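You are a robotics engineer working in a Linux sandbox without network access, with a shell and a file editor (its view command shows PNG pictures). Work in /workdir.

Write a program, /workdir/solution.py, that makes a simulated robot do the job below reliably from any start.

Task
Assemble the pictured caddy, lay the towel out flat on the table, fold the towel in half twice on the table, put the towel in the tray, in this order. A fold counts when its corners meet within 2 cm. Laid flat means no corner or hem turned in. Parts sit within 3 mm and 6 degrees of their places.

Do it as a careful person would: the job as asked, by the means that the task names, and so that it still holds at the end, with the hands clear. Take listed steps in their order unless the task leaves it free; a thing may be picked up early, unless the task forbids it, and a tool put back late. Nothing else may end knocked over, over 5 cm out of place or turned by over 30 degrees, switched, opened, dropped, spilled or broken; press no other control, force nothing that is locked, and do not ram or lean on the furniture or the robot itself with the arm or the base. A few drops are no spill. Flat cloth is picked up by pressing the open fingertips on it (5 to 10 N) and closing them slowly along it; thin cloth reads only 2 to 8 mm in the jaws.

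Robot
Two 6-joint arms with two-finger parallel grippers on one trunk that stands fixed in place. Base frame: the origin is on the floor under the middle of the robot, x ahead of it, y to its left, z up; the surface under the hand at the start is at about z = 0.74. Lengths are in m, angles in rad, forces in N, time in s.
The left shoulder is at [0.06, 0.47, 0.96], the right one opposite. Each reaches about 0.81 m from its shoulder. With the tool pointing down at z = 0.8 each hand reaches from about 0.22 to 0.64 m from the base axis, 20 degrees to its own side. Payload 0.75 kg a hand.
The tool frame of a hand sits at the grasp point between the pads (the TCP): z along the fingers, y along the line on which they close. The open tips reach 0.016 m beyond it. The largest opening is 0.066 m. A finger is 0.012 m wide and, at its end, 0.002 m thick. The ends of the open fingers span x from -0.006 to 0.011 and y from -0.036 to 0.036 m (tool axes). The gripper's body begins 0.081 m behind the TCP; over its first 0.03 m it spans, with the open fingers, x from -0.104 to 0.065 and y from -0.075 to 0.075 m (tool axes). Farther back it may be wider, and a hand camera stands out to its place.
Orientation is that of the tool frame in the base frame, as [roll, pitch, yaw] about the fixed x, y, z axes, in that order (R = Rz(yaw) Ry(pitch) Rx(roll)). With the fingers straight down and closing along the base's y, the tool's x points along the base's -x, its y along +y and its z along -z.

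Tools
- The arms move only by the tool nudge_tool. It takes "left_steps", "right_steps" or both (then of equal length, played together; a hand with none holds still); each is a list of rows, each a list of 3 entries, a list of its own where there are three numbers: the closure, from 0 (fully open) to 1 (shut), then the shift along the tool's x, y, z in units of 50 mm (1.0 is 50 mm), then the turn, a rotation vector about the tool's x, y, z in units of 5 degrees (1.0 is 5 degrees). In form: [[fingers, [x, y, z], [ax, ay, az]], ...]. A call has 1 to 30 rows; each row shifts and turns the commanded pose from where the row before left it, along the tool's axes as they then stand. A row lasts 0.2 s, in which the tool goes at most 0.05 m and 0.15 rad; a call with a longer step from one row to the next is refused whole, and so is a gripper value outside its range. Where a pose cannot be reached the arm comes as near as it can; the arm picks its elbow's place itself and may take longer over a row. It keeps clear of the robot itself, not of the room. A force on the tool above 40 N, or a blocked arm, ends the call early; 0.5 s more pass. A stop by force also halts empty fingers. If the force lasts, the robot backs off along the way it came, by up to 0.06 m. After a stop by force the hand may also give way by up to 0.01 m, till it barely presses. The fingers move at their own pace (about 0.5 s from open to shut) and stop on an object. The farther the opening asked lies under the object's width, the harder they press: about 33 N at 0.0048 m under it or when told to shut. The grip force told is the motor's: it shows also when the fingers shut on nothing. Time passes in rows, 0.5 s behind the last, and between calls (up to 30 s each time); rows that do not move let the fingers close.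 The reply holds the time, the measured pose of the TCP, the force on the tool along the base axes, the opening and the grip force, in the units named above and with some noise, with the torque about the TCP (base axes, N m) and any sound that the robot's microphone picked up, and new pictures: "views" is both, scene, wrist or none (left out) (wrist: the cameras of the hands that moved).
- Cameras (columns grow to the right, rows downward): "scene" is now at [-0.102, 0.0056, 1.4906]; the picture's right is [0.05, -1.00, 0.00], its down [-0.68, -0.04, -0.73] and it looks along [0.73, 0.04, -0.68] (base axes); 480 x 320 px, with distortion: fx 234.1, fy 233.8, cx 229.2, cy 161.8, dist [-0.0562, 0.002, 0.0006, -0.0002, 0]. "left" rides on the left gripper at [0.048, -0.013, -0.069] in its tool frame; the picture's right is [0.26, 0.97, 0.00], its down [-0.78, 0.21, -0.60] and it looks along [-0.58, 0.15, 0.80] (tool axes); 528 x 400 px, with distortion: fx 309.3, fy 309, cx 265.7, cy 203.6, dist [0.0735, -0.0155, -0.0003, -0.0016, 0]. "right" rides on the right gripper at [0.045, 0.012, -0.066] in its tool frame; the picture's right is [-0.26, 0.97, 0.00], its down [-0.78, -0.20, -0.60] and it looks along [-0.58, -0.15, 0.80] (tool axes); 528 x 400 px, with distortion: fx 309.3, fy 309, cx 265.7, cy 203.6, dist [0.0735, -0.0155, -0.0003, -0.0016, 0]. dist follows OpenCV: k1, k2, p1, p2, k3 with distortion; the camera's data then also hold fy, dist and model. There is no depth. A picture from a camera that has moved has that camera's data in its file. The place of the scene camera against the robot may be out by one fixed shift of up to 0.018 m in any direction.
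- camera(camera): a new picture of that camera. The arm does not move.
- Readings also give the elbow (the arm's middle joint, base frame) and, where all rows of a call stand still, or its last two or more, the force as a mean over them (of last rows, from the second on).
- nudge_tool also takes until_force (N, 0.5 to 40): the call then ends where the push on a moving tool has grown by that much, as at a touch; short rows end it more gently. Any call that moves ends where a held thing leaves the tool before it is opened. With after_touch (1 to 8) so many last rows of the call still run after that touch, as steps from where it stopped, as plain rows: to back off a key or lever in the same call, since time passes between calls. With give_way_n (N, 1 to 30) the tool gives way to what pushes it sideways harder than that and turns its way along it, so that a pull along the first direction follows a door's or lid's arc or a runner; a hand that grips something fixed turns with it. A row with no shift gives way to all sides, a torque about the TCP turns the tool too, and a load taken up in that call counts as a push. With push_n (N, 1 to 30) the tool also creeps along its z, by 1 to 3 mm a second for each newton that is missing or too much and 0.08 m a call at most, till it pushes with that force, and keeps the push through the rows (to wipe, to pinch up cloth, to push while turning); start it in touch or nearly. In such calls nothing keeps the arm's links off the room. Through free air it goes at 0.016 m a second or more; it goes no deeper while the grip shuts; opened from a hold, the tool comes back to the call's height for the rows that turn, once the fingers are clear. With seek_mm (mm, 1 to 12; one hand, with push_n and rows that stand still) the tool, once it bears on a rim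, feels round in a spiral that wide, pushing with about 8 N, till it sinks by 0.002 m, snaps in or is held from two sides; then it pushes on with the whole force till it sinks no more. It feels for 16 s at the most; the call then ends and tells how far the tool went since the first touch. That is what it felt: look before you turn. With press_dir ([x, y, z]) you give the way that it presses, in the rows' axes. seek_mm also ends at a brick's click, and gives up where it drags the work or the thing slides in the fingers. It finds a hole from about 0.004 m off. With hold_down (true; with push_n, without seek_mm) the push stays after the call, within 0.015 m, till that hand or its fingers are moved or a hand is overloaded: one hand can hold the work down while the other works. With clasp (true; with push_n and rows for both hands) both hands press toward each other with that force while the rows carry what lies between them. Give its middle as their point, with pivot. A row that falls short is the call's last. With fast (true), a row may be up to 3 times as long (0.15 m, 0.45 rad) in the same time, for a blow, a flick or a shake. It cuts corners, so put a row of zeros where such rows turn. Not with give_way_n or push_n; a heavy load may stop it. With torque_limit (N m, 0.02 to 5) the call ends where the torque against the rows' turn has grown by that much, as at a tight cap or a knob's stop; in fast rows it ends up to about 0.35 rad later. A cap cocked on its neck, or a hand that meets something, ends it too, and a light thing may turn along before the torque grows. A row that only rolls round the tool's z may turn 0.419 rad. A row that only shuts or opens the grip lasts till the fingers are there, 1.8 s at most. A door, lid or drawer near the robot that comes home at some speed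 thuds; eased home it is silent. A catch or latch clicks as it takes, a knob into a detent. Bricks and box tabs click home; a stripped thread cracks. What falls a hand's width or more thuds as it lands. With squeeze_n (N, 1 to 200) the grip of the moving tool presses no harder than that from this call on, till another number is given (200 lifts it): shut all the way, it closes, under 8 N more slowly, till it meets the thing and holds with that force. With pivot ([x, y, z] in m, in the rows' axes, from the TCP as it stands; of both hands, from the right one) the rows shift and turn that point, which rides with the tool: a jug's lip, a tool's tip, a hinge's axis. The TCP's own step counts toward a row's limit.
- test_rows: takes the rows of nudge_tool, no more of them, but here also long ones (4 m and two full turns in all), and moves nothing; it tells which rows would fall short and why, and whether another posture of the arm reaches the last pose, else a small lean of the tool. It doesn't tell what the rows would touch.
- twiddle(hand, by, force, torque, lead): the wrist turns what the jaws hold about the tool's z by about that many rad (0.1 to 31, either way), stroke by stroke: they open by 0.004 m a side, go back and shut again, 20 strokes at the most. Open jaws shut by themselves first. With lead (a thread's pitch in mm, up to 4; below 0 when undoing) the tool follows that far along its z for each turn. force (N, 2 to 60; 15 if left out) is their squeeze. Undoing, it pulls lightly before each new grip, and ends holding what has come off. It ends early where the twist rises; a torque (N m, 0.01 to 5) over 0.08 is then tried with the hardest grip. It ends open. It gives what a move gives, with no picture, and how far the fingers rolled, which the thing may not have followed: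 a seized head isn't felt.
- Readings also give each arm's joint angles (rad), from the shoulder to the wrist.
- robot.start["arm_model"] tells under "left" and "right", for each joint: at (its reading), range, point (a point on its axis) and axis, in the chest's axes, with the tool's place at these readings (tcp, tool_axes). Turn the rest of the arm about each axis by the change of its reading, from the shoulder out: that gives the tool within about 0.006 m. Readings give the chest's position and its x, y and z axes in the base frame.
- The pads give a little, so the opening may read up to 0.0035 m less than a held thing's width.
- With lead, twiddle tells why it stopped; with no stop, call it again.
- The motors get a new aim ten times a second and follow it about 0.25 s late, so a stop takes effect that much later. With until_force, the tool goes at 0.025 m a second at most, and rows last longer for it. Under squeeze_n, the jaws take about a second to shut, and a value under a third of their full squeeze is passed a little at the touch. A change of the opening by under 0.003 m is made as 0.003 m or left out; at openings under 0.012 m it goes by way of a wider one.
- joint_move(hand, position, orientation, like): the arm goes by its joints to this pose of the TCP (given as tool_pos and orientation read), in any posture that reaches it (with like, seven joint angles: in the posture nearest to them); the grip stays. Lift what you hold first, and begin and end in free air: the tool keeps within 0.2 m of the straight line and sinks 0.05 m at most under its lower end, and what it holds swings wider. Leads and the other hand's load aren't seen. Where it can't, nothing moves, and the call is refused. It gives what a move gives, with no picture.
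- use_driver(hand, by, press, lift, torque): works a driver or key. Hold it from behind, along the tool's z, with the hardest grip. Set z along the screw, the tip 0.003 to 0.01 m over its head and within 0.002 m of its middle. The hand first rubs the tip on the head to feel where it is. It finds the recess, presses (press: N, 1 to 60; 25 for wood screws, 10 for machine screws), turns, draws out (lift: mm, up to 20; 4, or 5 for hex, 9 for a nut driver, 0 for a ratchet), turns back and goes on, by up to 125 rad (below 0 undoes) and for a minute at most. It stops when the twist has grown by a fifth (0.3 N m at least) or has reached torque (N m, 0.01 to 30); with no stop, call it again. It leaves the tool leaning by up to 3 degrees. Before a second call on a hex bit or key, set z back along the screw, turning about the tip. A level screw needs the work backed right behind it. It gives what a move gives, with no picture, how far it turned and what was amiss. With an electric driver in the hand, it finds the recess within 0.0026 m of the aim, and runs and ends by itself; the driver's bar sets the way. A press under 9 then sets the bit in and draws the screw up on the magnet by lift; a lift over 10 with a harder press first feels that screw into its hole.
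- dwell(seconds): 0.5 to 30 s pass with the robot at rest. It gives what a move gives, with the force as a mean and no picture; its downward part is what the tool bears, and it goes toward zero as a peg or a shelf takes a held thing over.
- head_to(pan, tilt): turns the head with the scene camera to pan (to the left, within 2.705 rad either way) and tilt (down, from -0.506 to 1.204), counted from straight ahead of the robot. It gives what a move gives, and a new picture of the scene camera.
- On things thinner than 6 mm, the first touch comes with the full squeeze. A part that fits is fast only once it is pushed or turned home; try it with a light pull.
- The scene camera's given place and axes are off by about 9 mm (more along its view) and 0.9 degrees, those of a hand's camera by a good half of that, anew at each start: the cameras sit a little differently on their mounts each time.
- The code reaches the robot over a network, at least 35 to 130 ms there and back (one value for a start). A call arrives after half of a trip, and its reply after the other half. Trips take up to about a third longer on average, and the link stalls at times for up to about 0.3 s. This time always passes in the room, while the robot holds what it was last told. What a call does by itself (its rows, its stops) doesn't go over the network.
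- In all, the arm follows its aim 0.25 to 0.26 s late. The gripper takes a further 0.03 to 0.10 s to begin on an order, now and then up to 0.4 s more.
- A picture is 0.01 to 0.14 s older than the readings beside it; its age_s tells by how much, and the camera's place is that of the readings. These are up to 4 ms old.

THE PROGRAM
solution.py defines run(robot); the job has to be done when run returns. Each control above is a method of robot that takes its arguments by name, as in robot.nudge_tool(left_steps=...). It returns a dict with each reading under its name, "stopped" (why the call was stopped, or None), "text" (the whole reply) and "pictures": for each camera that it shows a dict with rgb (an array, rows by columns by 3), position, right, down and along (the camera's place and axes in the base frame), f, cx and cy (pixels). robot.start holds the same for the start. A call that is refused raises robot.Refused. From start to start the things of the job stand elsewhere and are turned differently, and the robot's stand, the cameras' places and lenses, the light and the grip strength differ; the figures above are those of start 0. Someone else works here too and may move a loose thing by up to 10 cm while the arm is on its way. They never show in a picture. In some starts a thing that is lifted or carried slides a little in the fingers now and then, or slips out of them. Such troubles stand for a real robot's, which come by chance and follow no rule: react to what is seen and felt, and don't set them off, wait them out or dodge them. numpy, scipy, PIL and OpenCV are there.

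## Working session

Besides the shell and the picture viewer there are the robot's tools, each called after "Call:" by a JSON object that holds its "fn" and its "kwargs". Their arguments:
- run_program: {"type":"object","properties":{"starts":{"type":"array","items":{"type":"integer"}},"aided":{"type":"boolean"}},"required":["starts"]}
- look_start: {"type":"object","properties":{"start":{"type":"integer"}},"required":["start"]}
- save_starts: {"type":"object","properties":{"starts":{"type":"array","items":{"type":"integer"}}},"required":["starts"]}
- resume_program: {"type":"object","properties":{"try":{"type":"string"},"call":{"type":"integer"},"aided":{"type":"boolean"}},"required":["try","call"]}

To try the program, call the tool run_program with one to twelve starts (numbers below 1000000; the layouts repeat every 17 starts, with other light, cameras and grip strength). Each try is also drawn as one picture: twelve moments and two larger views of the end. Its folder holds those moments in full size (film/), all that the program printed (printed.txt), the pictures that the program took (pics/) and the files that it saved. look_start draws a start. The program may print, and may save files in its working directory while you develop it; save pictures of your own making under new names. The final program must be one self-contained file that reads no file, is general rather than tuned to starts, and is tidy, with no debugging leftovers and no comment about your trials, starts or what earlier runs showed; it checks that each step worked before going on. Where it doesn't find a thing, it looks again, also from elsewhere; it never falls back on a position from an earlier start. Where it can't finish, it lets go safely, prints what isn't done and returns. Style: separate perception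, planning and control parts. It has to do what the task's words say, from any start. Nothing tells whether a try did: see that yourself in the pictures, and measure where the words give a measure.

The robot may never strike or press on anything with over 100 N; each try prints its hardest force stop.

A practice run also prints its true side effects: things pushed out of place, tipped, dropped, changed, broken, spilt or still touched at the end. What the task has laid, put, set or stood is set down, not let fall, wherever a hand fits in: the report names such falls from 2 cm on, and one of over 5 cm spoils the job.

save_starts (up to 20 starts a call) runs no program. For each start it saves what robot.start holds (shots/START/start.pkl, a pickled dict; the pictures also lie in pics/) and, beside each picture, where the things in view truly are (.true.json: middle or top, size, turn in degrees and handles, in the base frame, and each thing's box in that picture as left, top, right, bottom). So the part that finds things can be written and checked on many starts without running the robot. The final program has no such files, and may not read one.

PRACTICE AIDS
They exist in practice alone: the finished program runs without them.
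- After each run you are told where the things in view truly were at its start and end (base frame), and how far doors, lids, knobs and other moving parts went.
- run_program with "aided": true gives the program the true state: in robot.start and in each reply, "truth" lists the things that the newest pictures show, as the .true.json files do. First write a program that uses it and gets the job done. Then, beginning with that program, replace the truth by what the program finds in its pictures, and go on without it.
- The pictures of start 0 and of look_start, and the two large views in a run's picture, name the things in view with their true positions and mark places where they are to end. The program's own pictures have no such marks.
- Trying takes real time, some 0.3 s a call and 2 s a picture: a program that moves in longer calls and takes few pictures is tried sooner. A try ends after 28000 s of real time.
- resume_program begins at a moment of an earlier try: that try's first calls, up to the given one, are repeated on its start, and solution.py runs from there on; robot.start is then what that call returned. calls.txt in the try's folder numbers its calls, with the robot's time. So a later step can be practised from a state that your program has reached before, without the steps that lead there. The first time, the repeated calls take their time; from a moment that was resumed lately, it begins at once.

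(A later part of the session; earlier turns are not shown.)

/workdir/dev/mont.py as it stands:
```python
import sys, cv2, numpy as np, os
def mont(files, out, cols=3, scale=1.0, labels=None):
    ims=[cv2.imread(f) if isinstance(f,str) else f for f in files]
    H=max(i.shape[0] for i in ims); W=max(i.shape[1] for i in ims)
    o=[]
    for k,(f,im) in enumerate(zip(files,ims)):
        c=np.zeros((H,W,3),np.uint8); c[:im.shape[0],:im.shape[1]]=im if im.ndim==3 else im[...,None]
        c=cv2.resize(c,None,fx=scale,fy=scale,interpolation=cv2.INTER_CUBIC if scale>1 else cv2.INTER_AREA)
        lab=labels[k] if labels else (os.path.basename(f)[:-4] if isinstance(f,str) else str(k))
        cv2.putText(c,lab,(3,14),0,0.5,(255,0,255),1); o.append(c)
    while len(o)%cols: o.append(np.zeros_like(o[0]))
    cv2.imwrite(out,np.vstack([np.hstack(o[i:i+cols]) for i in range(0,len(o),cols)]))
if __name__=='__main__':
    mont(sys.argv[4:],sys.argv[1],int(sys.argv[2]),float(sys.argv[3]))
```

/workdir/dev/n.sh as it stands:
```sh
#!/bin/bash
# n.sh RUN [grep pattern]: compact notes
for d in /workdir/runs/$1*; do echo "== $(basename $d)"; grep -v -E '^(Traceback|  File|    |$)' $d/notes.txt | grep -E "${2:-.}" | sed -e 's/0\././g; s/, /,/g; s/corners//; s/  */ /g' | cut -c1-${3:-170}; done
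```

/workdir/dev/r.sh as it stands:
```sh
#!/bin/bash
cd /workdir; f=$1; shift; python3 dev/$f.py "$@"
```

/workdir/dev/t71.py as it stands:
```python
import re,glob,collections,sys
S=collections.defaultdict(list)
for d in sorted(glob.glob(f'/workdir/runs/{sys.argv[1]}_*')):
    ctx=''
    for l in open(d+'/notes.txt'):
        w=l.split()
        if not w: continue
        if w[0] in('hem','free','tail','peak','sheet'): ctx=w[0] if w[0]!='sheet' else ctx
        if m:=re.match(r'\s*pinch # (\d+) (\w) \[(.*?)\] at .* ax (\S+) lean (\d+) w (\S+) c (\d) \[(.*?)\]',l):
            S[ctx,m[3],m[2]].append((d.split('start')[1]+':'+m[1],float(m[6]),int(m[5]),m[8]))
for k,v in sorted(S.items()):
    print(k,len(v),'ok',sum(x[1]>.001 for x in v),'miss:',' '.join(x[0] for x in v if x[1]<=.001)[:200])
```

```bash
cd /workdir && cat src/42_cloth.py src/24_cloth.py; python3 dev/t71.py 051
```

```text
# ======================================================================================
# Control: handling cloth
# ======================================================================================

PINCH_FORCE = 7.0
WIPE = 0.025            # how far the fingers wipe over an edge that they let go of
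FRICTION_READING = 4.5  # what the joints' friction adds to the reading of a downward push

# How a pinch at an edge is made: the opening, how far the outer finger stands on the cloth, the tilt
# that lowers that finger, the way that the hand goes as it shuts, and the least that the jaws then read.
Bite = collections.namedtuple("Bite", "opening outer tilt sweep thinnest")
SMALL_BITE = Bite(0.03, -0.006, 0.08, 0.0, 0.001)
WIDE_BITE = Bite(0.038, -0.006, 0.06, 0.0, 0.001)
PLEAT = Bite(0.04, 0.012, 0.0, 0.0, 0.001)
TWO_EDGES = Bite(0.032, -0.006, 0.1, 0.024, 0.001)
FOUR_EDGES = Bite(0.04, -0.006, 0.16, 0.028, 0.0035)


def press_down(rig, poses, opening, force=PINCH_FORCE):
    """Sets the fingers of some arms down at their poses, till each bears on the table with a force."""
    motions = []
    for arm, tool in poses.items():
        motion = arm.plan().line(shifted(tool, 0.025 * UP), opening=opening).line(shifted(tool, 0.002 * UP), 0.04)
        motions.append(motion.wait(1, press=force + 3).wait(1))
    for _ in range(4):
        rig.play(*motions)
        readings = {motion.arm: motion.arm.read("mean force") for motion in motions}
        missing = {arm: force + FRICTION_READING - push[2] for arm, push in readings.items() if length(push) < 20}
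        motions = [arm.plan().wait(1, press=arm.press + 0.7 * lack).wait(1) for arm, lack in missing.items() if lack > 1.5]
        if not motions:
            return


def sweeping(arm, tool, opening, press):
    """A motion that shuts the fingers of a tilted hand so that the higher one stays where it presses
    on the cloth, while the lower one sweeps over the table and turns the edge up against it."""
    side, tilt = np.sign(tool[2, 1]), abs(tool[2, 1])
    arm.opening = width = arm.width
    start, motion = arm.tool, arm.plan().wait(1, press=press)
    pivot, axis = apply(start, [0, side * width / 2, FINGER_TIP]), unit(np.cross(side * tool[:3, 1], UP))
    for gap in np.linspace(width, 0, int(width / 0.005) + 2)[1:]:
        more = tilt * opening * (1 / max(gap, opening / 2) - 1 / max(width, opening / 2))
        rotation = turn(more * axis) @ start[:3, :3]
        motion.line(pose(rotation, pivot - rotation @ [0, side * gap / 2, FINGER_TIP]), rows=1, opening=gap)
    return motion


def pinch(rig, poses, bite):
    """Presses the open fingers of some arms down astride an edge of the cloth, shuts them slowly
    and eases off. Cloth that slides on the fingers meanwhile ends a call, which is then taken up again."""
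    opening, sweep = bite.opening, bite.sweep
    press_down(rig, poses, opening)
    presses = {arm: arm.press for arm in poses}
    for _ in range(4 if sweep else 0):
        with contextlib.suppress(Stopped):
            if sweeps := [sweeping(arm, tool, opening, presses[arm]) for arm, tool in poses.items() if arm.width > 0.012]:
                rig.play(*sweeps)
            break
    rig.grip(list(poses), 0.0, 1 if sweep else 4)
    lifted = {arm: shifted(arm.tool, 0.012 * UP) for arm in poses}
    for _ in range(2):
        with contextlib.suppress(Stopped):
            return rig.play(*[arm.plan().wait(1, press=0).line(tool, 0.06) for arm, tool in lifted.items()])


def carry(rig, routes, speed=0.15, rotations=None, rows=None, **options):
    """Takes the fingertips of some arms through their routes' places, in step. `rotations` lists
    for an arm the tool's rotation at each place, and `rows` the length of each leg. Fails if cloth
    is lost on the way."""
    motions, holding = [arm.plan() for arm in routes], [arm for arm in routes if arm.holds]
    for leg, places in enumerate(zip(*routes.values())):
        wanted = [rotations[arm][leg] if rotations else pointing_down(upright_yaw(arm.tool)) for arm in routes]
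        seconds = max(max(length(place - fingertips(motion.tool)) / speed, motion.turn_to(place, rotation) / 0.7)
                      for motion, place, rotation in zip(motions, places, wanted))
        for motion, place, rotation in zip(motions, places, wanted):
            motion.carry(place, rows[leg] if rows else int(seconds / ROW_TIME) + 1, rotation)
    views = rig.play(*motions, **options)
    if not all(arm.holds for arm in holding):
        raise Failure("the towel slipped out of the fingers")
    return views


def release(rig, arms, opening=0.03):
    """Opens the fingers and draws them up."""
    rig.grip(arms, opening, 1)
    shift_hands(rig, arms, 0.06 * UP)


def shift_hands(rig, arms, shift, speed=0.15):
    carry(rig, {arm: [arm.tips + shift] for arm in arms}, speed, {arm: [arm.tool[:3, :3]] for arm in arms})


def wiping(arm, way):
    """A motion that wipes by some way just above what the fingers stand on, and leaves it."""
    end, rotation = arm.tips + way + 0.002 * UP, arm.tool[:3, :3]
    return arm.plan().carry(end, 3, rotation).wait(2).carry(end + 0.05 * UP, 2, rotation)


def smooth_out(rig, arms, outward):
    """Lets go of an edge so that the fingers lay down what has stood up between them."""
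    rig.grip(arms, 0.014, 1)
    motions = [next((wiping(arm, way * outward) for way in (WIPE, 0.018, 0.01) if feasible(wiping, arm, way * outward)),
                    arm.plan().carry(arm.tips + 0.05 * UP, 2, arm.tool[:3, :3])) for arm in arms]
    with contextlib.suppress(Stopped):
        rig.play(*motions)


def drag(rig, paths, rotations):
    """Slides cloth over what it lies on, with the shut fingers of some arms pressed on it.
    The paths list a place for each row."""
    starts = {arm: arm.model.tool(arm.plan().reach(path[0], rotations[arm])) for arm, path in paths.items()}
    rig.play(*[arm.plan().goto(shifted(tool, 0.05 * UP), opening=0.0) for arm, tool in starts.items()])
    press_down(rig, starts, 0.0, 4.0)
    motions = []
    for arm, path in paths.items():
        motion, sunk = arm.plan(), arm.tips[2] - path[0][2]
        for place in path[1:]:
            joints = reaching(arm.model, place + sunk * UP, rotations[arm], motion.steps[-1][0])
            motion.add([motion.steps[-1][0] if joints is None else joints])
        motions.append(motion.wait(1, press=0))
    rig.play(*motions)
    release(rig, list(paths), 0.0)
    rig.grip(list(paths), OPENING, 1)
# ======================================================================================
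# Perception: the towel
# ======================================================================================

CLOTH = TABLE + 0.002  # height of flat cloth
TOWEL_LENGTH, TOWEL_WIDTH = 0.468, 0.33


def redness(view):
    """Above 0 on the towel's red checks, however the light is tinted."""
    return view.tones[..., 0] - view.tones[..., 1] * WHITE[0] / WHITE[1] - 0.14


def clothness(view, chart, bare):
    """0 on the wood, 1 on the towel, whose red and white checks are both bluer than the wood.
    Both levels are taken from where the view shows the bare cells of a chart."""
    blue = view.tones[..., 1] / WHITE[1]
    levels, count = chart.merge([view], [blue], CLOTH)
    seen, checks = bare & (count > 0), shrunk(chart.merge([view], [redness(view)], CLOTH)[0] > 0, 1)
    cloth = levels[seen & ~checks & grown(checks & seen, round(0.008 / chart.cell))]
    cloth = max(np.median(cloth), 0.65) if len(cloth) else 1.0
    wood = levels[seen & (levels < cloth - 0.4)]
    wood = np.median(wood) if len(wood) else cloth - 0.8
    return np.clip((blue - wood) / (cloth - wood), 0, 1)


def fit_line(points):
    """A point on the best line through the points, its direction and their scatter round it."""
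    middle = points.mean(0)
    _, spread, axes = np.linalg.svd(points - middle, full_matrices=False)
    return middle, axes[0] * np.sign(axes[0] @ (points[-1] - points[0])), spread[1] / np.sqrt(len(points))


def crossing(first, second):
    """Where two lines, each a point and a direction, meet."""
    steps = np.linalg.lstsq(np.column_stack([first[1], -second[1]]), second[0] - first[0], rcond=None)[0]
    return first[0] + steps[0] * first[1]


class Tip:
    """A point of the towel's outline, with the heading from it into the cloth."""

    def __init__(self, contour, index, reach):
        sides = [contour[(index + way * np.arange(reach // 6, reach)) % len(contour)] for way in (1, -1)]
        lines = [fit_line(side) for side in sides]
        self.place = contour[index]
        self.bluntness = length(crossing(*lines) - self.place)
        if self.bluntness < 0.006:
            self.place = crossing(*lines)
        self.inward = bearing(lines[0][1] + lines[1][1])
        self.angle = float(np.arccos(np.clip(lines[0][1] @ lines[1][1], -1, 1)))
        self.roughness = max(line[2] for line in lines)

    def inside(self, depth):
        return self.place + depth * heading(self.inward)[:2]


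class Outline:
    """The towel's outline on a chart of the table, as far as the views show it."""

    STEP = 0.001  # distance between the points of the contour

    def __init__(self, views, chart, table):
        """`table` tells which places lie on the table, and at which of them it is bare."""
        top, bare = table.covers(chart.xy), table.bare(chart.xy)
        share, count = chart.merge(views, [clothness(view, chart, bare) for view in views], CLOTH, least=True)
        self.red = chart.merge(views, [redness(view) for view in views], CLOTH)[0]
        self.chart, self.known = chart, (count > 0) & bare
        checks = shrunk(self.red > 0, 1) & top
        red = grown(checks, round(0.054 / chart.cell))
        beyond_sheen = grown(shrunk(share > 0.78, round(0.002 / chart.cell)), round(0.006 / chart.cell))
        cloth = np.where(self.known, red, shrunk(red, round(0.05 / chart.cell))) & top & beyond_sheen & (share > 0.5)
        cloth |= grown(checks, 1) & grown(cloth, round(0.012 / chart.cell)) & top
        found, labels = cv2.connectedComponents(np.uint8(cloth))
        red_areas = np.bincount(labels[self.red > 0], minlength=found + 1)[1:] * chart.cell**2
        if red_areas.max() < 0.0001:
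            raise Failure("the towel is not in view")
        self.mask = labels == 1 + red_areas.argmax()
        border = max(cv2.findContours(np.uint8(self.mask), cv2.RETR_EXTERNAL, cv2.CHAIN_APPROX_NONE)[0], key=len)
        border = gaussian_filter1d(np.float32(chart.places(border[:, 0])), 1.0, axis=0, mode="wrap")
        self.area = cv2.contourArea(border)
        closed = np.vstack([border, border[:1]])
        run = np.r_[0, np.cumsum(np.linalg.norm(np.diff(closed, axis=0), axis=1))]
        self.contour = np.stack([np.interp(np.arange(0, run[-1], self.STEP), run, c) for c in closed.T], -1)
        self.sure = lookup(shrunk(np.pad(self.known, 1), 2)[1:-1, 1:-1], chart.cells(self.contour))

    def tip_at(self, index, reach=0.035):
        return Tip(self.contour, index, round(reach / self.STEP))

    def tips(self, reach=0.035, widest=2.2):
        """The points at which the outline turns outward through less than the angle `widest`."""
        count, steps = len(self.contour), round(reach / self.STEP)
        ahead, behind = (unit(np.roll(self.contour, way * steps * 2 // 3, 0) - self.contour) for way in (-1, 1))
        angles = np.arccos(np.clip((ahead * behind).sum(1), -1, 1))
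        convex = lookup(self.mask, self.chart.cells(self.contour + unit(ahead + behind) * reach / 4))
        angles[~convex] = np.pi
        sharpest = angles == minimum_filter1d(angles, steps, mode="wrap")
        sure = minimum_filter1d(self.sure, steps, mode="wrap")
        return [self.tip_at(i, reach) for i in range(count) if sharpest[i] and sure[i] and angles[i] < widest]

    def tip_toward(self, outward, near=None, within=0.06):
        """The point of the outline that lies farthest along a heading, of those near a place."""
        usable = np.ones(len(self.contour), bool)
        if near is not None:
            usable = self.sure & (np.linalg.norm(self.contour - near[:2], axis=1) < within)
        if not usable.any():
            raise Failure("the towel is not where it was seen")
        return self.tip_at(np.where(usable, self.contour @ heading(outward)[:2], -np.inf).argmax(), 0.04)

    def border(self, inner, inward):
        """Where the line through a place with the heading `inward` comes onto the cloth."""
        places = inner[:2] + np.arange(0.02, -0.07, -self.STEP / 2)[:, None] * heading(inward)[:2]
        covered = np.flatnonzero(lookup(self.mask, self.chart.cells(places)))
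        return places[covered[-1]] if len(covered) else inner[:2]

    def edge(self, middle, outward, half_length, within=0.035):
        """The straight edge that faces `outward` and passes near `middle`, fitted over
        `half_length` to either side."""
        ahead, across = heading(outward)[:2], heading(outward + np.pi / 2)[:2]
        offsets = self.contour - middle[:2]
        close, points = np.abs(offsets @ ahead) < within, []
        for station in np.arange(-half_length, half_length, 0.003):
            column = np.flatnonzero(close & (np.abs(offsets @ across - station) < 0.0015))
            if len(column) and self.sure[index := column[(offsets[column] @ ahead).argmax()]]:
                points.append(self.contour[index])
        if len(points) < 8:
            raise Failure("an edge of the towel is hidden")
        return fit_edge(np.array(points))

    def corner(self, near, outward, sideways):
        """Where the two edges that face these headings would meet if the corner lay quite flat."""
        first, second = heading(outward)[:2], heading(sideways)[:2]
        tip = self.tip_toward(bearing(first + second), near).place
        with contextlib.suppress(Failure):
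            corner = crossing(self.edge(tip - 0.05 * second, outward, 0.03), self.edge(tip - 0.045 * first, sideways, 0.025))
            if length(corner - tip) < 0.025:
                return corner
        return tip

    def far_corners(self, guesses, yaw):
        """The left and right end of the edge that faces a heading; one of them may be hidden."""
        ahead, width = heading(yaw)[:2], length(guesses[0] - guesses[1])
        edge = self.edge(guesses.mean(0), yaw, width / 2 - 0.02, 0.05)
        leftward, found = edge[1] * np.sign(edge[1] @ (guesses[0] - guesses[1])), []
        for side, guess in zip((1, -1), guesses):
            with contextlib.suppress(Failure):
                below = crossing(edge, (guess, ahead)) - 0.04 * ahead
                beside, _, _ = self.edge(below, yaw + side * np.pi / 2, 0.028, 0.05)
                end = edge[0] + (beside - edge[0]) @ leftward * leftward
                found.append(end - side * leftward * width / 2)
        if not found:
            raise Failure("the towel's far corners are hidden")
        return np.mean(found, 0) + np.outer([1, -1], leftward) * width / 2

    def stripes(self, region, angle):
        """How clearly the checks in a region run along and across a heading."""
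        inner = np.float32(shrunk(self.mask, 3))
        red = self.red - cv2.GaussianBlur(self.red * inner, (0, 0), 10) / (cv2.GaussianBlur(inner, (0, 0), 10) + 1e-3)
        region, energy = np.float32(region) * inner, 0.0
        for way in (angle, angle + np.pi / 2):
            kernel, step = np.zeros((35, 35), np.float32), np.round(17 * heading(way)[1::-1]).astype(int)
            cv2.line(kernel, 17 - step, 17 + step, 1)
            along, share = (cv2.filter2D(image, -1, kernel / kernel.sum()) for image in (red * region, region))
            energy += (along[share > 0.9]**2).sum() / ((share > 0.9).sum() + 1)
        return energy


def fit_edge(points):
    """The line through most of the points."""
    line = fit_line(points)
    for _ in range(3):
        distances = np.abs((points - line[0]) @ [line[1][1], -line[1][0]])
        line = fit_line(points[distances <= max(np.percentile(distances, 70), 0.002)])
    return line


class Sheet:
    """The towel seen as a quadrangle. Its corners are in the order near left, near right, far
    right, far left; `flaw` is the farthest that the outline lies from the quadrangle's sides."""

    def __init__(self, outline):
        contour = outline.contour
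        box = cv2.boxPoints(cv2.minAreaRect(np.float32(contour))).astype(float)
        box = np.array(sorted(box, key=lambda corner: (bearing(corner - box.mean(0)) - np.pi / 2) % (2 * np.pi)))
        sides = unit(np.roll(box, -1, 0) - box)
        self.tips = [outline.tip_toward(bearing(outward)) for outward in np.roll(sides, 1, 0) - sides]
        self.corners = np.array([outline.corner(tip.place, bearing(before), bearing(-after))
                                 for tip, before, after in zip(self.tips, np.roll(sides, 1, 0), sides)])
        self.sides = np.linalg.norm(np.roll(self.corners, -1, 0) - self.corners, axis=1)
        self.yaw = bearing(self.corners[[0, 3]].mean(0) - self.corners[[1, 2]].mean(0)) - np.pi / 2
        polygon = np.float32(self.corners * 1000)
        self.flaw = max(abs(cv2.pointPolygonTest(polygon, tuple(p * 1000), True)) for p in contour[::4]) / 1000
        self.outline = outline

    def measures(self, across, ahead, tolerance=0.028):
        """Whether it is a rectangle of about this size."""
        return np.abs(self.sides - [across, ahead] * 2).max() < tolerance and self.flaw < tolerance

    @property
    def flat(self):
        """Whether it is the whole towel, with no corner or hem turned in."""
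        return (self.measures(TOWEL_LENGTH, TOWEL_WIDTH, 0.019) and (self.sides > [TOWEL_LENGTH - 0.013, TOWEL_WIDTH - 0.013] * 2).all()
                and all(abs(tip.angle - np.pi / 2) < 0.45 and tip.bluntness < 0.0115 for tip in self.tips))


class Hem:
    """The near side of a towel that is spread out somehow: its left and right corner, and how far
    it strays from a straight line between them."""

    def __init__(self, outline, yaw):
        self.tips = [outline.tip_toward(yaw + side * 2.4) for side in (1, -1)]
        self.corners = np.array([tip.place for tip in self.tips])
        self.length = length(self.corners[0] - self.corners[1])
        across = unit(self.corners[0] - self.corners[1])
        stations, depths = ((outline.contour - self.corners[1]) @ way for way in (across, [across[1], -across[0]]))
        samples = np.arange(0.015, max(self.length - 0.01, 0.06), 0.01)
        edge = [depths.min(where=np.abs(stations - station) < 0.005, initial=0.5) for station in samples]
        self.waviness = float(np.ptp(edge - np.polyval(np.polyfit(samples, edge, 2), samples)))

    @property
    def neat(self):
        return (abs(self.length - TOWEL_LENGTH) < 0.03 and self.waviness < 0.015
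                and all(abs(tip.angle - np.pi / 2) < 0.55 for tip in self.tips))


def uppermost_peak(outline, left, right):
    """Whether of two peaks of a towel that lies doubled along its diagonal the left one belongs
    to the upper layer: where the layers overlap, the checks then run along its hem."""
    way = np.sign(np.cos(left.inward))
    hems = left.inward - way * left.angle / 2, right.inward + way * right.angle / 2
    notch = crossing((left.place, heading(hems[0])[:2]), (right.place, heading(hems[1])[:2]))
    offsets = outline.chart.xy - notch
    overlap = ((offsets @ heading(hems[0] + way * np.pi / 2)[:2] > 0) & (offsets @ heading(hems[1] - way * np.pi / 2)[:2] > 0)
               & (np.linalg.norm(offsets, axis=2) < 0.16))
    return outline.stripes(overlap, hems[0]) > outline.stripes(overlap, hems[1])
('free', '30, -6', 'l') 19 ok 14 miss: 0:17 1:465 16:229 4:166 4:450
('free', '38, -6', 'l') 31 ok 31 miss: 
('free', '40, 12', 'l') 1 ok 1 miss: 
('hem', '30, -6', 'l') 43 ok 42 miss: 1:110
('hem', '30, -6', 'r') 42 ok 39 miss: 16:70 4:353 4:419
('hem', '32, -6', 'l') 7 ok 7 miss: 
('hem', '32, -6', 'r') 7 ok 7 miss: 
('hem', '38, -6', 'l') 52 ok 51 miss: 26:61
('hem', '38, -6', 'r') 55 ok 51 miss: 16:79 16:88 4:362 4:370
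('hem', '40, -6', 'l') 5 ok 5 miss: 
('hem', '40, -6', 'r') 5 ok 5 miss: 
('hem', '40, 12', 'r') 2 ok 2 miss: 
('peak', '30, -6', 'l') 9 ok 3 miss: 0:48 0:131 1:43 16:44 16:470 4:44
('peak', '30, -6', 'r') 5 ok 5 miss: 
('peak', '38, -6', 'l') 16 ok 16 miss: 
('peak', '38, -6', 'r') 10 ok 9 miss: 3:128
('peak', '40, 12', 'l') 1 ok 0 miss: 3:147
('tail', '30, -6', 'l') 6 ok 5 miss: 8:347
('tail', '30, -6', 'r') 16 ok 11 miss: 0:109 1:482 16:381 4:309 8:391
('tail', '38, -6', 'l') 15 ok 14 miss: 3:201
('tail', '38, -6', 'r') 27 ok 26 miss: 3:226
```

```bash
cd /workdir && cat dev/t73.py; cat dev/d.py; cat dev/tw.py; dev/n.sh 052 'SITS|RETRY|END|Fail|Error' 150
```

```text
# t73.py RUN pattern scale cols [max per start]: the scene picture of the first survey after each matching note
from d import *
import re,glob
ims=[]; sc=float(sys.argv[3])
for run in [d.split('/')[-1] for r in sys.argv[1].split(',') for d in sorted(glob.glob(f'/workdir/runs/{r}' if '_' in r else f'/workdir/runs/{r}_*'))]:
    L=readlog(run); lines=open(f'/workdir/runs/{run}/notes.txt').read().split('\n'); cnt=0
    for j,line in enumerate(lines):
        if not re.search(sys.argv[2],line): continue
        m=next((m for l in lines[j:] if (m:=re.match(r'survey # (\d+)',l))),None)
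        cnt+=1
        if not m or cnt>int((sys.argv+[99])[5]): continue
        i=next(i for i in range(int(m[1]),-1,-1) if 'scene' in L[i][2].get('pictures',{})); p=L[i][2]['pictures']['scene']
        t=[t for t in L[i][2].get('truth',[]) if t['name']=='towel']; U=[]
        for c in (t[0]['own_corners'] if t else []):
            d=np.array(c)-p['position']; u=np.array([d@p['right'],d@p['down']])/(d@p['along']); u*=1-.056*u@u; U.append(u*p['f']+[p['cx'],p['cy']])
        x0,y0=(np.mean(U,0)-[105,55]).astype(int).clip(0,None) if U else (40,100)
        im=cv2.resize(np.ascontiguousarray(p['rgb'][y0:y0+115,x0:x0+210,::-1]),None,fx=sc,fy=sc,interpolation=cv2.INTER_CUBIC)
        for k,u in enumerate(U): cv2.putText(im,str(k),tuple(((u-[x0,y0])*sc+[-3,4]).astype(int)),0,.35,(255,0,0))
        cv2.putText(im,f'{run.split("start")[1]} #{i} {line.strip()[:14]}',(2,11),0,.4,(0,255,255)); ims.append(im)
tile(ims,int(sys.argv[4]))
from lib import *
import pickle,glob,json,time,os,sys
from mont import mont
np.set_printoptions(precision=3,suppress=True,linewidth=200)
def readlog(run):
    p=glob.glob(f'/workdir/runs/{run}*/log.pkl') if not os.path.isdir(f'/workdir/runs/{run}') else [f'/workdir/runs/{run}/log.pkl']
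    f=open(p[0],'rb'); L=[]
    while True:
        try: L.append(pickle.load(f))
        except Exception: break
    return L[0] if isinstance(L[0],list) else L
class Rb: pass
def load(run):
    L=readlog(run); r=Rb(); r.start=L[0][2]; num=(run if 'start' in run else glob.glob(f'/workdir/runs/{run}*')[0]).split('start')[-1]; k0=f'/workdir/dev/cache/start_{num}.pkl'
    if r.start['t']>0: r.start=pickle.load(open(k0 if os.path.exists(k0) else f'/workdir/shots/{num}/start.pkl','rb'))
    rig=Rig(r); w=rig.w=Workplace(rig)
    if os.path.exists(f'/workdir/dev/cache/h{num}.pkl') and int(run[:3])>19:
        vals,poses,w.toMine,rig.camera.seat,rig.camera.wood=pickle.load(open(f'/workdir/dev/cache/h{num}.pkl','rb'))
    else: vals,poses,w.toMine=pickle.load(open(f'/workdir/dev/cache/{num}.pkl','rb'))
    for u,v in zip(rig.left.model.unknowns+rig.right.model.unknowns+[rig.camera.mount],vals): u.value[:]=v
    w.tray,w.near_edge,w.left_edge=[Body(s,p) for s,p in zip((TRAY,TABLE_EDGE,TABLE_EDGE),poses)]
    V={'scene':[],'left':[],'right':[]}; T={}
    for i,(n,k,rep) in enumerate(L):
        rig.reading.update(rep); T={**T,**{t['name']:t for t in rep.get('truth',[])}}
        for c,p in rep.get('pictures',{}).items():
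            v=View(rig.camera,p) if c=='scene' else getattr(rig,c).view(p); v.call=i; v.truth=T; V[c].append(v)
    return rig,V,T
def bgr(v,sc=1,mask=False):
    im=np.ascontiguousarray(v.rgb[...,::-1]).copy()
    if mask: im[~v.clear]=im[~v.clear]//2+np.uint8([70,0,0])
    return cv2.resize(im,None,fx=sc,fy=sc,interpolation=cv2.INTER_CUBIC)
def dots(im,uv,col=(0,0,255),sc=1,r=1.):
    for u in uv:
        if abs(u).max()<3000: cv2.circle(im,tuple(np.round(((u+.5)*sc-.5)*16).astype(int)),int(r*16),col,-1,cv2.LINE_AA,4)
    return im
def show(v,matches,sc=1,mask=True):
    im=bgr(v,sc,mask)
    for e in matches:
        if e.view is v and len(e.points):
            ok=(abs(e.residuals())<1.3)&(e.weights>0); uv=v.camera.project(apply(e.relative(),e.points))
            dots(im,uv[ok],(0,200,0),sc); dots(im,uv[~ok],(0,0,255),sc)
    return im
def tpose(t,off=0):
    return pose(rot_z(np.radians(t['yaw'])+off),point(t['centre'],t['foot_top_z'][0]))
def crop(v,P,half,sc):
    u=v.project(np.array(P,float)); M=np.float32([[sc,0,(half-u[0]+.5)*sc-.5],[0,sc,(half-u[1]+.5)*sc-.5]])
    return cv2.warpAffine(bgr(v),M,(int(2*half*sc),)*2,flags=cv2.INTER_CUBIC),lambda uv:uv@M[:,:2].T+M[:,2]
def bestviews(views,P,n,r=.03):
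    sc=[]
    for v in views:
        uv=v.project(np.array(P)+circle(r,0)); sc.append(lookup(v.clear,uv).mean()**4/length(v.eye()-P))
    return [views[i] for i in np.argsort(sc)[::-1][:n]]
class Replay:
    class Refused(Exception): pass
    def __init__(s,run): s.L=readlog(run); s.start=s.L[0][2]; s.i=0; s.n=0; s.truth={t['name']:t for r in s.L for t in r[2].get('truth',[])}
    def __getattr__(s,n):
        def f(**k):
            s.i+=1
            assert s.L[s.i][0]==n,(s.i,n,s.L[s.i][0])
            while n=='nudge_tool' and 'views' in k and not s.L[s.i][2].get('pictures'): s.i+=1
            return s.L[s.i][2]
        return f

def topview(views,chart,z=.742):
    return np.uint8(np.dstack([chart.merge(views,[v.smooth[...,c] for v in views],z)[0] for c in (2,1,0)]))
def flip(im): return np.ascontiguousarray(im[::-1,::-1])
def drawtips(o,views,sc=1,truth=None,tips=None):
    im=cv2.resize(topview(views,o.chart),None,fx=sc,fy=sc); c=o.chart.cells
    dots(im,c(o.contour[o.sure])[::3],(0,255,0),sc,.6); dots(im,c(o.contour[~o.sure])[::3],(255,0,0),sc,.6)
    for t in (o.tips() if tips is None else tips): dots(im,c([t.inside(d) for d in (0,.004,.008,.012)]),(0,0,0),sc,1.5)
    if truth is not None: dots(im,c(truth),(255,0,255),sc,2)
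    return flip(im)
def tile(ims,cols,name='a'):
    H=max(i.shape[0] for i in ims); W=max(i.shape[1] for i in ims); ims=[np.pad(i,((0,H-i.shape[0]+2),(0,W-i.shape[1]+2),(0,0))) for i in ims]
    ims+=[0*ims[0]]*(-len(ims)%cols); cv2.imwrite(f'/workdir/view/{name}.png',np.vstack([np.hstack(ims[i:i+cols]) for i in range(0,len(ims),cols)]))
def truec(): return apply(W.toMine,W.rig.robot.truth['towel']['own_corners']) if 'towel' in W.rig.robot.truth else np.zeros((4,3))
def _pinched(r,rig,poses,bite):
    rig.look(); c=truec()
    for a,T in poses.items():
        a.look(); d=c-a.tips; k=np.linalg.norm(d,axis=1).argmin()
        note('  pinch #',rig.robot.n,a.side[0],mm(bite[:2]),'at',mm(fingertips(T)[:2]),'ax',round(np.degrees(bearing(T[:3,1]))),'lean',round(np.degrees(np.arccos(min(1,-T[2,2])))),'w',a.width,'c',k,mm(d[k]),[mm(x) for j,x in enumerate(d) if j!=k and length(x)<.06])
after(globals(),'pinch',_pinched)
after(Sheet,'__init__',lambda r,s,o:o.area>.03 and s.flaw<.035 and note('  sheet',mm(s.sides),'yaw',round(np.degrees(s.yaw)),'flaw',mm(s.flaw),'blunt',mm([t.bluntness for t in s.tips]),'ang',[round(np.degrees(t.angle)) for t in s.tips],'area',round(o.area/TOWEL_LENGTH/TOWEL_WIDTH,2)))
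after(Hem,'__init__',lambda r,s,o,y:s.length>.3 and note('  hem',mm(s.length),'wav',mm(s.waviness),[round(np.degrees(t.angle)) for t in s.tips],s.neat,'area',round(o.area/TOWEL_LENGTH/TOWEL_WIDTH,2)))
after(globals(),'uppermost_peak',lambda r,*a:note('  left peak on top #',W.rig.robot.n,r))
after(TowelHands,'survey',lambda r,s:corners(W,'survey',False))
after(Spreading,'trail',lambda r,s,*a:(corners(W,'trail',False),r and note('  tail',mm(s.lane.local(r[0].place)),'dist',mm(length(r[0].place-s.left.tips[:2])),'angle',round(np.degrees(r[0].angle)))))
after(Spreading,'lay_diagonal',lambda r,s,m:corners(W,'diagonal',False))
after(Spreading,'upper_peak',lambda r,s,o:note('  peak',mm(r.place),round(np.degrees(r.angle))))
after(Spreading,'free_corner',lambda r,s,o:note('  free',mm(r[0].place),round(np.degrees(r[0].angle)),round(r[0].roughness*1000,1)))
def report(f): note('RETRY #',W.rig.robot.n,f,'<-',' '.join(x.name for x in traceback.extract_tb(f.__traceback__) if x.name!='new'))
after(Spreading,'fling_flat',lambda r,s,x:note('MOVE fling',mm(x)))
after(Spreading,'turn_hem_in',lambda r,s,x:note('MOVE turn',mm(x)))
_so=smooth_out
def smooth_out(rig,arms,out):
    corners(W,'  before wipe'); note('   tips',[mm(a.tips-[0,0,TABLE]) for a in arms]); _so(rig,arms,out)
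def spread(tag):
    c=truec(); D=np.linalg.norm(c[:,None]-c[None],axis=2); note(tag,'#',W.rig.robot.n,'t',round(W.rig.reading['t']),pairs(),W.rig.robot.truth.get('towel',{}).get('lies_open'))
after(TowelHands,'slide_corner',lambda r,s,a,c:note('MOVE slide',a.side,mm(s.lane.local(c))))
after(Spreading,'fetch',lambda r,s,o:note('MOVE fetch'))
after(Spreading,'hang',lambda r,s:note('  hang',mm([r,s.span]),s.left.read('ft_force').round().tolist()))
after(Outline,'far_corners',lambda r,s,g,y:([a.look() for a in (W.rig.left,W.rig.right)],note('  far #',W.rig.robot.n,mm(r),'guess',mm(g),'true',mm(truec()[:,:2]))))
after(Workplace,'follow_tray',lambda r,s,v:(s.tray is not getattr(s,'old',s.tray) and note('TRAY MOVED',s.tray.place,s.old.place),setattr(s,'old',s.tray)))
after(Folding,'advance',lambda r,s,sh,step,size:spread('DONE '+step.__name__))
def pairs():
    c=truec(); return {f'{i}{j}':mm([length(c[i,:2]-c[j,:2]),length(c[i]-c[j])]) for i in range(4) for j in range(i) if length(c[i]-c[j])<.12}
== 052_start11
SITS # 26 t 76 soap grid [-.6,.1,.1] a1.3 TRUE [-.2,1.0] foot 14 tilt 0 yaw 0
SITS # 38 t 119 cup [.8,1.0,-.2] a.1 TRUE [1.7,.5] foot 14 tilt 0
SITS # 53 t 166 soap [.0,-.5,-.9] a.9 TRUE [.5,-.9] foot 34 tilt 0 yaw 0
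SITS # 86 t 286 brush [-.8,1.0,1.8] a.9 TRUE [-.5,.7] foot 18 tilt 0
SITS # 86 t 286 soap [.2,-.5,-1.2] a1.2 TRUE [.5,-.9] foot 34 tilt 0 yaw 0
END soap grid TRUE [-.2,1.0] foot 14 tilt 0 yaw 0 cup TRUE [1.7,.5] foot 14 tilt 0 soap TRUE [.5,-.9] foot 34 tilt 0 yaw 0 brush TRUE [-.5,.7] foot 18
== 052_start12
SITS # 26 t 78 soap grid [-.6,-.5,-.5] a.2 TRUE [-.7,.4] foot 14 tilt 0 yaw 0
SITS # 41 t 126 cup [-3.3,-1.0,-1.7] a1.0 TRUE [1.1,-.5] foot 14 tilt 0
SITS # 61 t 188 soap [.2,1.4,-1.0] a2.1 TRUE [.8,1.4] foot 34 tilt 0 yaw 0
SITS # 102 t 331 brush [1.1,-1.7,-.5] a2.7 TRUE [1.7,-1.7] foot 18 tilt 0
SITS # 102 t 331 soap [.3,1.3,-.8] a1.5 TRUE [.8,1.4] foot 34 tilt 0 yaw 0
SITS # 118 t 385 brush [2.0,-.2,-.7] a1.2 TRUE [3.5,.9] foot 18 tilt 0
SITS # 118 t 385 soap [.2,1.1,-1.2] a2.5 TRUE [1.7,1.1] foot 34 tilt 0 yaw 0
SITS # 137 t 446 brush [2.2,1.4,-1.1] a1.1 TRUE [3.8,1.9] foot 18 tilt 0
SITS # 137 t 446 soap [.2,1.1,-1.0] a1.4 TRUE [1.7,1.1] foot 34 tilt 0 yaw 0
SITS # 156 t 508 brush [1.4,1.7,-.9] a1.1 TRUE [3.1,3.1] foot 18 tilt 0
SITS # 156 t 508 soap [.1,1.6,-1.3] a.6 TRUE [1.7,1.1] foot 34 tilt 0 yaw 0
END soap grid TRUE [.2,-.5] foot 14 tilt 0 yaw 0 cup TRUE [.4,.8] foot 14 tilt 0 soap TRUE [1.7,1.1] foot 34 tilt 0 yaw 0 brush TRUE [3.1,3.1] foot 18
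== 052_start13
SITS # 28 t 85 soap grid [1.1,.8,-.1] a.5 TRUE [1.2,1.0] foot 14 tilt 0 yaw 0
SITS # 46 t 142 cup [.3,1.6,-.0] a.8 TRUE [.4,1.4] foot 14 tilt 0
SITS # 66 t 202 soap [-.2,-.9,-.4] a1.6 TRUE [.2,-1.9] foot 34 tilt 0 yaw 1
SITS # 105 t 343 brush [.2,1.7,1.0] a.8 TRUE [-.6,1.7] foot 18 tilt 0
SITS # 105 t 343 soap [-.0,-.7,-.3] a1.5 TRUE [.2,-1.9] foot 34 tilt 0 yaw 1
SITS # 125 t 408 brush [-1.4,-.4,.1] a.9 TRUE [-1.9,-2.0] foot 18 tilt 0
SITS # 125 t 408 soap [-.3,-.7,-.7] a1.6 TRUE [.2,-1.9] foot 34 tilt 0 yaw 1
END soap grid TRUE [1.2,1.0] foot 14 tilt 0 yaw 0 cup TRUE [-.3,-.5] foot 14 tilt 0 soap TRUE [.2,-1.9] foot 34 tilt 0 yaw 1 brush TRUE [-1.9,-2.0] fo
== 052_start14
SITS # 28 t 76 soap grid [-.7,1.0,-1.2] a.7 TRUE [.6,1.2] foot 14 tilt 0 yaw 0
SITS # 44 t 125 cup [1.1,1.3,.1] a.7 TRUE [1.4,-.4] foot 14 tilt 0
SITS # 59 t 170 soap [-.9,1.2,-.6] a2.9 TRUE [-.4,.2] foot 34 tilt 0 yaw -1
RETRY # 78 the brush is not where it was expected <- assemble move inspect track
RETRY # 106 the brush is not where it was expected <- assemble move inspect track
RETRY # 140 the brush is not where it was expected <- assemble move inspect track
RETRY # 169 the brush is not where it was expected <- assemble move inspect track
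RETRY # 204 the brush is not where it was expected <- assemble move inspect track
RuntimeError: time limit
== 052_start17
SITS # 33 t 92 soap grid [-.9,.6,.2] a.1 TRUE [-.3,1.4] foot 14 tilt 0 yaw 0
SITS # 50 t 143 cup [.2,1.1,.4] a.2 TRUE [.3,-.2] foot 14 tilt 0
SITS # 68 t 198 soap [-1.0,-.8,-.8] a.4 TRUE [-.3,-1.6] foot 34 tilt 0 yaw -1
SITS # 106 t 334 brush [-.5,.2,2.2] a1.8 TRUE [-.7,-1.2] foot 18 tilt 0
SITS # 106 t 334 soap [-1.4,-.8,-.9] a.4 TRUE [-.3,-1.6] foot 34 tilt 0 yaw -1
END soap grid TRUE [-.3,.4] foot 14 tilt 0 yaw 0 cup TRUE [.3,-1.2] foot 14 tilt 0 soap TRUE [-.3,-1.6] foot 34 tilt 0 yaw -1 brush TRUE [-.7,-1.2] fo
== 052_start19
SITS # 30 t 84 soap grid [-.5,-.5,-.8] a.2 TRUE [-.4,-.6] foot 14 tilt 0 yaw 0
SITS # 46 t 135 cup [.6,-1.0,.2] a.1 TRUE [1.0,.2] foot 14 tilt 0
SITS # 66 t 194 soap [1.4,-.2,-1.0] a2.4 TRUE [2.1,.6] foot 34 tilt 0 yaw 1
RETRY # 75 a move ended early: stopped in row 20 (right hand): the held thing left the tool; the commanded pose is now the measured one <- assemble mo
RETRY # 91 the brush or the caddy was not found <- assemble move
SITS # 121 t 387 brush [-1.2,.1,.7] a.7 TRUE [-1.8,1.1] foot 18 tilt 0
SITS # 121 t 387 soap [1.3,-.3,-1.0] a1.6 TRUE [2.1,.6] foot 34 tilt 0 yaw 1
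END soap grid TRUE [-.4,-.6] foot 14 tilt 0 yaw 0 cup TRUE [1.0,.2] foot 14 tilt 0 soap TRUE [2.1,.6] foot 34 tilt 0 yaw 1 brush TRUE [-1.8,1.1] foot 
== 052_start20
SITS # 29 t 84 soap grid [.7,.9,-1.4] a.9 TRUE [1.2,.8] foot 14 tilt 0 yaw 0
SITS # 45 t 137 cup [.9,.6,-.2] a.5 TRUE [.7,1.5] foot 14 tilt 0
SITS # 65 t 193 soap [-.9,-1.2,-.9] a.5 TRUE [-1.1,-1.3] foot 34 tilt 0 yaw 0
RETRY # 69 the brush or the caddy was not found <- assemble move
RETRY # 83 the brush or the caddy was not found <- assemble move
RETRY # 97 the brush or the caddy was not found <- assemble move
RETRY # 111 the brush or the caddy was not found <- assemble move
RETRY # 125 the brush or the caddy was not found <- assemble move
RETRY # 139 the brush or the caddy was not found <- assemble move
RETRY # 153 the brush or the caddy was not found <- assemble move
RETRY # 167 the brush or the caddy was not found <- assemble move
RETRY # 181 the brush or the caddy was not found <- assemble move
RETRY # 195 the brush or the caddy was not found <- assemble move
RuntimeError: time limit
== 052_start21
SITS # 29 t 82 soap grid [1.0,.0,-.1] a.2 TRUE [1.0,.0] foot 14 tilt 0 yaw 0
SITS # 47 t 131 cup [.4,-1.1,.2] a.2 TRUE [1.1,-1.2] foot 14 tilt 0
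SITS # 63 t 177 soap [.1,.6,-.7] a.3 TRUE [1.2,1.0] foot 34 tilt 0 yaw 0
RETRY # 69 the right arm cannot reach [ .54 -.6 .78] <- assemble move pick_up line
RETRY # 85 the right arm cannot reach [ .54 -.6 .78] <- assemble move pick_up line
RETRY # 101 the right arm cannot reach [ .54 -.6 .78] <- assemble move pick_up line
SITS # 132 t 447 brush [1.3,.2,1.2] a.5 TRUE [1.3,-.2] foot 18 tilt 0
SITS # 132 t 447 soap [.1,.7,-1.1] a.5 TRUE [1.2,1.0] foot 34 tilt 0 yaw 0
END soap grid TRUE [1.9,-.2] foot 14 tilt 0 yaw -1 cup TRUE [1.1,-1.2] foot 14 tilt 0 soap TRUE [1.2,1.0] foot 34 tilt 0 yaw 0 brush TRUE [1.3,-.2] fo
== 052_start27
SITS # 30 t 81 soap grid [.5,.4,3.5] a5.3 TRUE [.6,.6] foot 14 tilt 5 yaw 0
SITS # 49 t 134 soap grid [-.8,.4,-.2] a.5 TRUE [-.4,1.2] foot 14 tilt 0 yaw 0
SITS # 67 t 187 cup [-.0,1.0,.2] a.2 TRUE [-.7,.5] foot 14 tilt 0
SITS # 87 t 248 soap [.3,-.3,-.9] a1.2 TRUE [-.4,.2] foot 34 tilt 0 yaw 0
SITS # 104 t 302 brush [-.1,-.0,1.3] a.8 TRUE [-.6,-.5] foot 18 tilt 0
SITS # 104 t 302 soap [.6,-.3,-1.2] a1.6 TRUE [-.4,.2] foot 34 tilt 0 yaw 0
END soap grid TRUE [-.4,1.2] foot 14 tilt 0 yaw 0 cup TRUE [-.7,.5] foot 14 tilt 0 soap TRUE [-.4,.2] foot 34 tilt 0 yaw 0 brush TRUE [-.6,-.5] foot 1
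== 052_start5
SITS # 30 t 83 soap grid [-3.9,.1,1.3] a.7 TRUE [1.6,.7] foot 14 tilt 0 yaw 0
SITS # 51 t 141 soap grid [-.4,1.4,3.0] a5.3 TRUE [1.5,.5] foot 14 tilt 6 yaw 1
SITS # 69 t 195 soap grid [1.3,.5,-.1] a.7 TRUE [1.6,.1] foot 14 tilt 0 yaw 0
SITS # 85 t 245 cup [.3,-.1,-.4] a2.6 TRUE [1.5,.3] foot 14 tilt 0
SITS # 106 t 305 soap [4.2,.3,-1.1] a.2 TRUE [5.5,.5] foot 34 tilt 0 yaw 0
SITS # 124 t 358 soap [3.6,.2,-1.0] a.3 TRUE [4.6,.4] foot 34 tilt 0 yaw 0
SITS # 146 t 422 soap [2.4,.9,-1.1] a.5 TRUE [3.6,.3] foot 34 tilt 0 yaw 1
SITS # 167 t 482 soap [-.2,-2.0,-.9] a.3 TRUE [.7,-2.0] foot 34 tilt 0 yaw 0
SITS # 187 t 544 brush [.9,.1,1.7] a.3 TRUE [1.5,.3] foot 18 tilt 0
SITS # 187 t 544 soap [-.0,-2.1,-.9] a.1 TRUE [.7,-2.0] foot 34 tilt 0 yaw 0
END soap grid TRUE [1.6,.1] foot 14 tilt 0 yaw 0 cup TRUE [.5,.2] foot 14 tilt 0 soap TRUE [.7,-2.0] foot 34 tilt 0 yaw 0 brush TRUE [1.5,.3] foot 18 
== 052_start7
SITS # 27 t 81 soap grid [1.0,.9,-.5] a1.0 TRUE [1.7,.2] foot 14 tilt 0 yaw 0
SITS # 44 t 134 cup [.4,.9,.6] a.4 TRUE [.4,1.3] foot 14 tilt 0
SITS # 60 t 188 soap [-.8,.3,-.8] a.6 TRUE [-.3,-.8] foot 34 tilt 0 yaw 1
SITS # 76 t 240 brush [-.4,.4,1.5] a1.1 TRUE [-.7,.4] foot 18 tilt 0
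SITS # 76 t 240 soap [-.8,.1,-1.0] a1.2 TRUE [-.3,-.8] foot 34 tilt 0 yaw 1
END soap grid TRUE [1.7,.2] foot 14 tilt 0 yaw 0 cup TRUE [.4,1.3] foot 14 tilt 0 soap TRUE [-.3,-.8] foot 34 tilt 0 yaw 1 brush TRUE [-.7,.4] foot 18
== 052_start9
SITS # 31 t 85 soap grid [-.8,.4,.0] a.2 TRUE [.3,.8] foot 14 tilt 0 yaw 0
SITS # 50 t 140 cup [-.4,1.1,.4] a.2 TRUE [-.4,-.1] foot 14 tilt 0
RETRY # 55 a move ended early: stopped in row 8 (right hand): the held thing left the tool; the commanded pose is now the measured one <- assemble mov
SITS # 87 t 242 soap [-1.0,-.7,-.8] a1.2 TRUE [-.4,-.7] foot 34 tilt 0 yaw -1
SITS # 122 t 367 brush [.2,-.5,2.6] a1.2 TRUE [.7,-.9] foot 18 tilt 0
SITS # 122 t 367 soap [-1.0,-.6,-.9] a.9 TRUE [-.4,-.7] foot 34 tilt 0 yaw -1
END soap grid TRUE [-.5,.3] foot 14 tilt 0 yaw 0 cup TRUE [-.4,-.1] foot 14 tilt 0 soap TRUE [-.4,-.7] foot 34 tilt 0 yaw -1 brush TRUE [.7,-.9] foot 
```

```bash
cd /workdir && dev/r.sh t73 051_start1,051_start4,051_start15,051_start22 'MOVE' 1.15 8 && cp view/a.png view/b.png && dev/r.sh t73 051_start0,051_start10,051_start16,051_start2,051_start26,051_start6,051_start8,051_start3 'MOVE|DONE' 1.15 8 12
```

```text
(no output)
```

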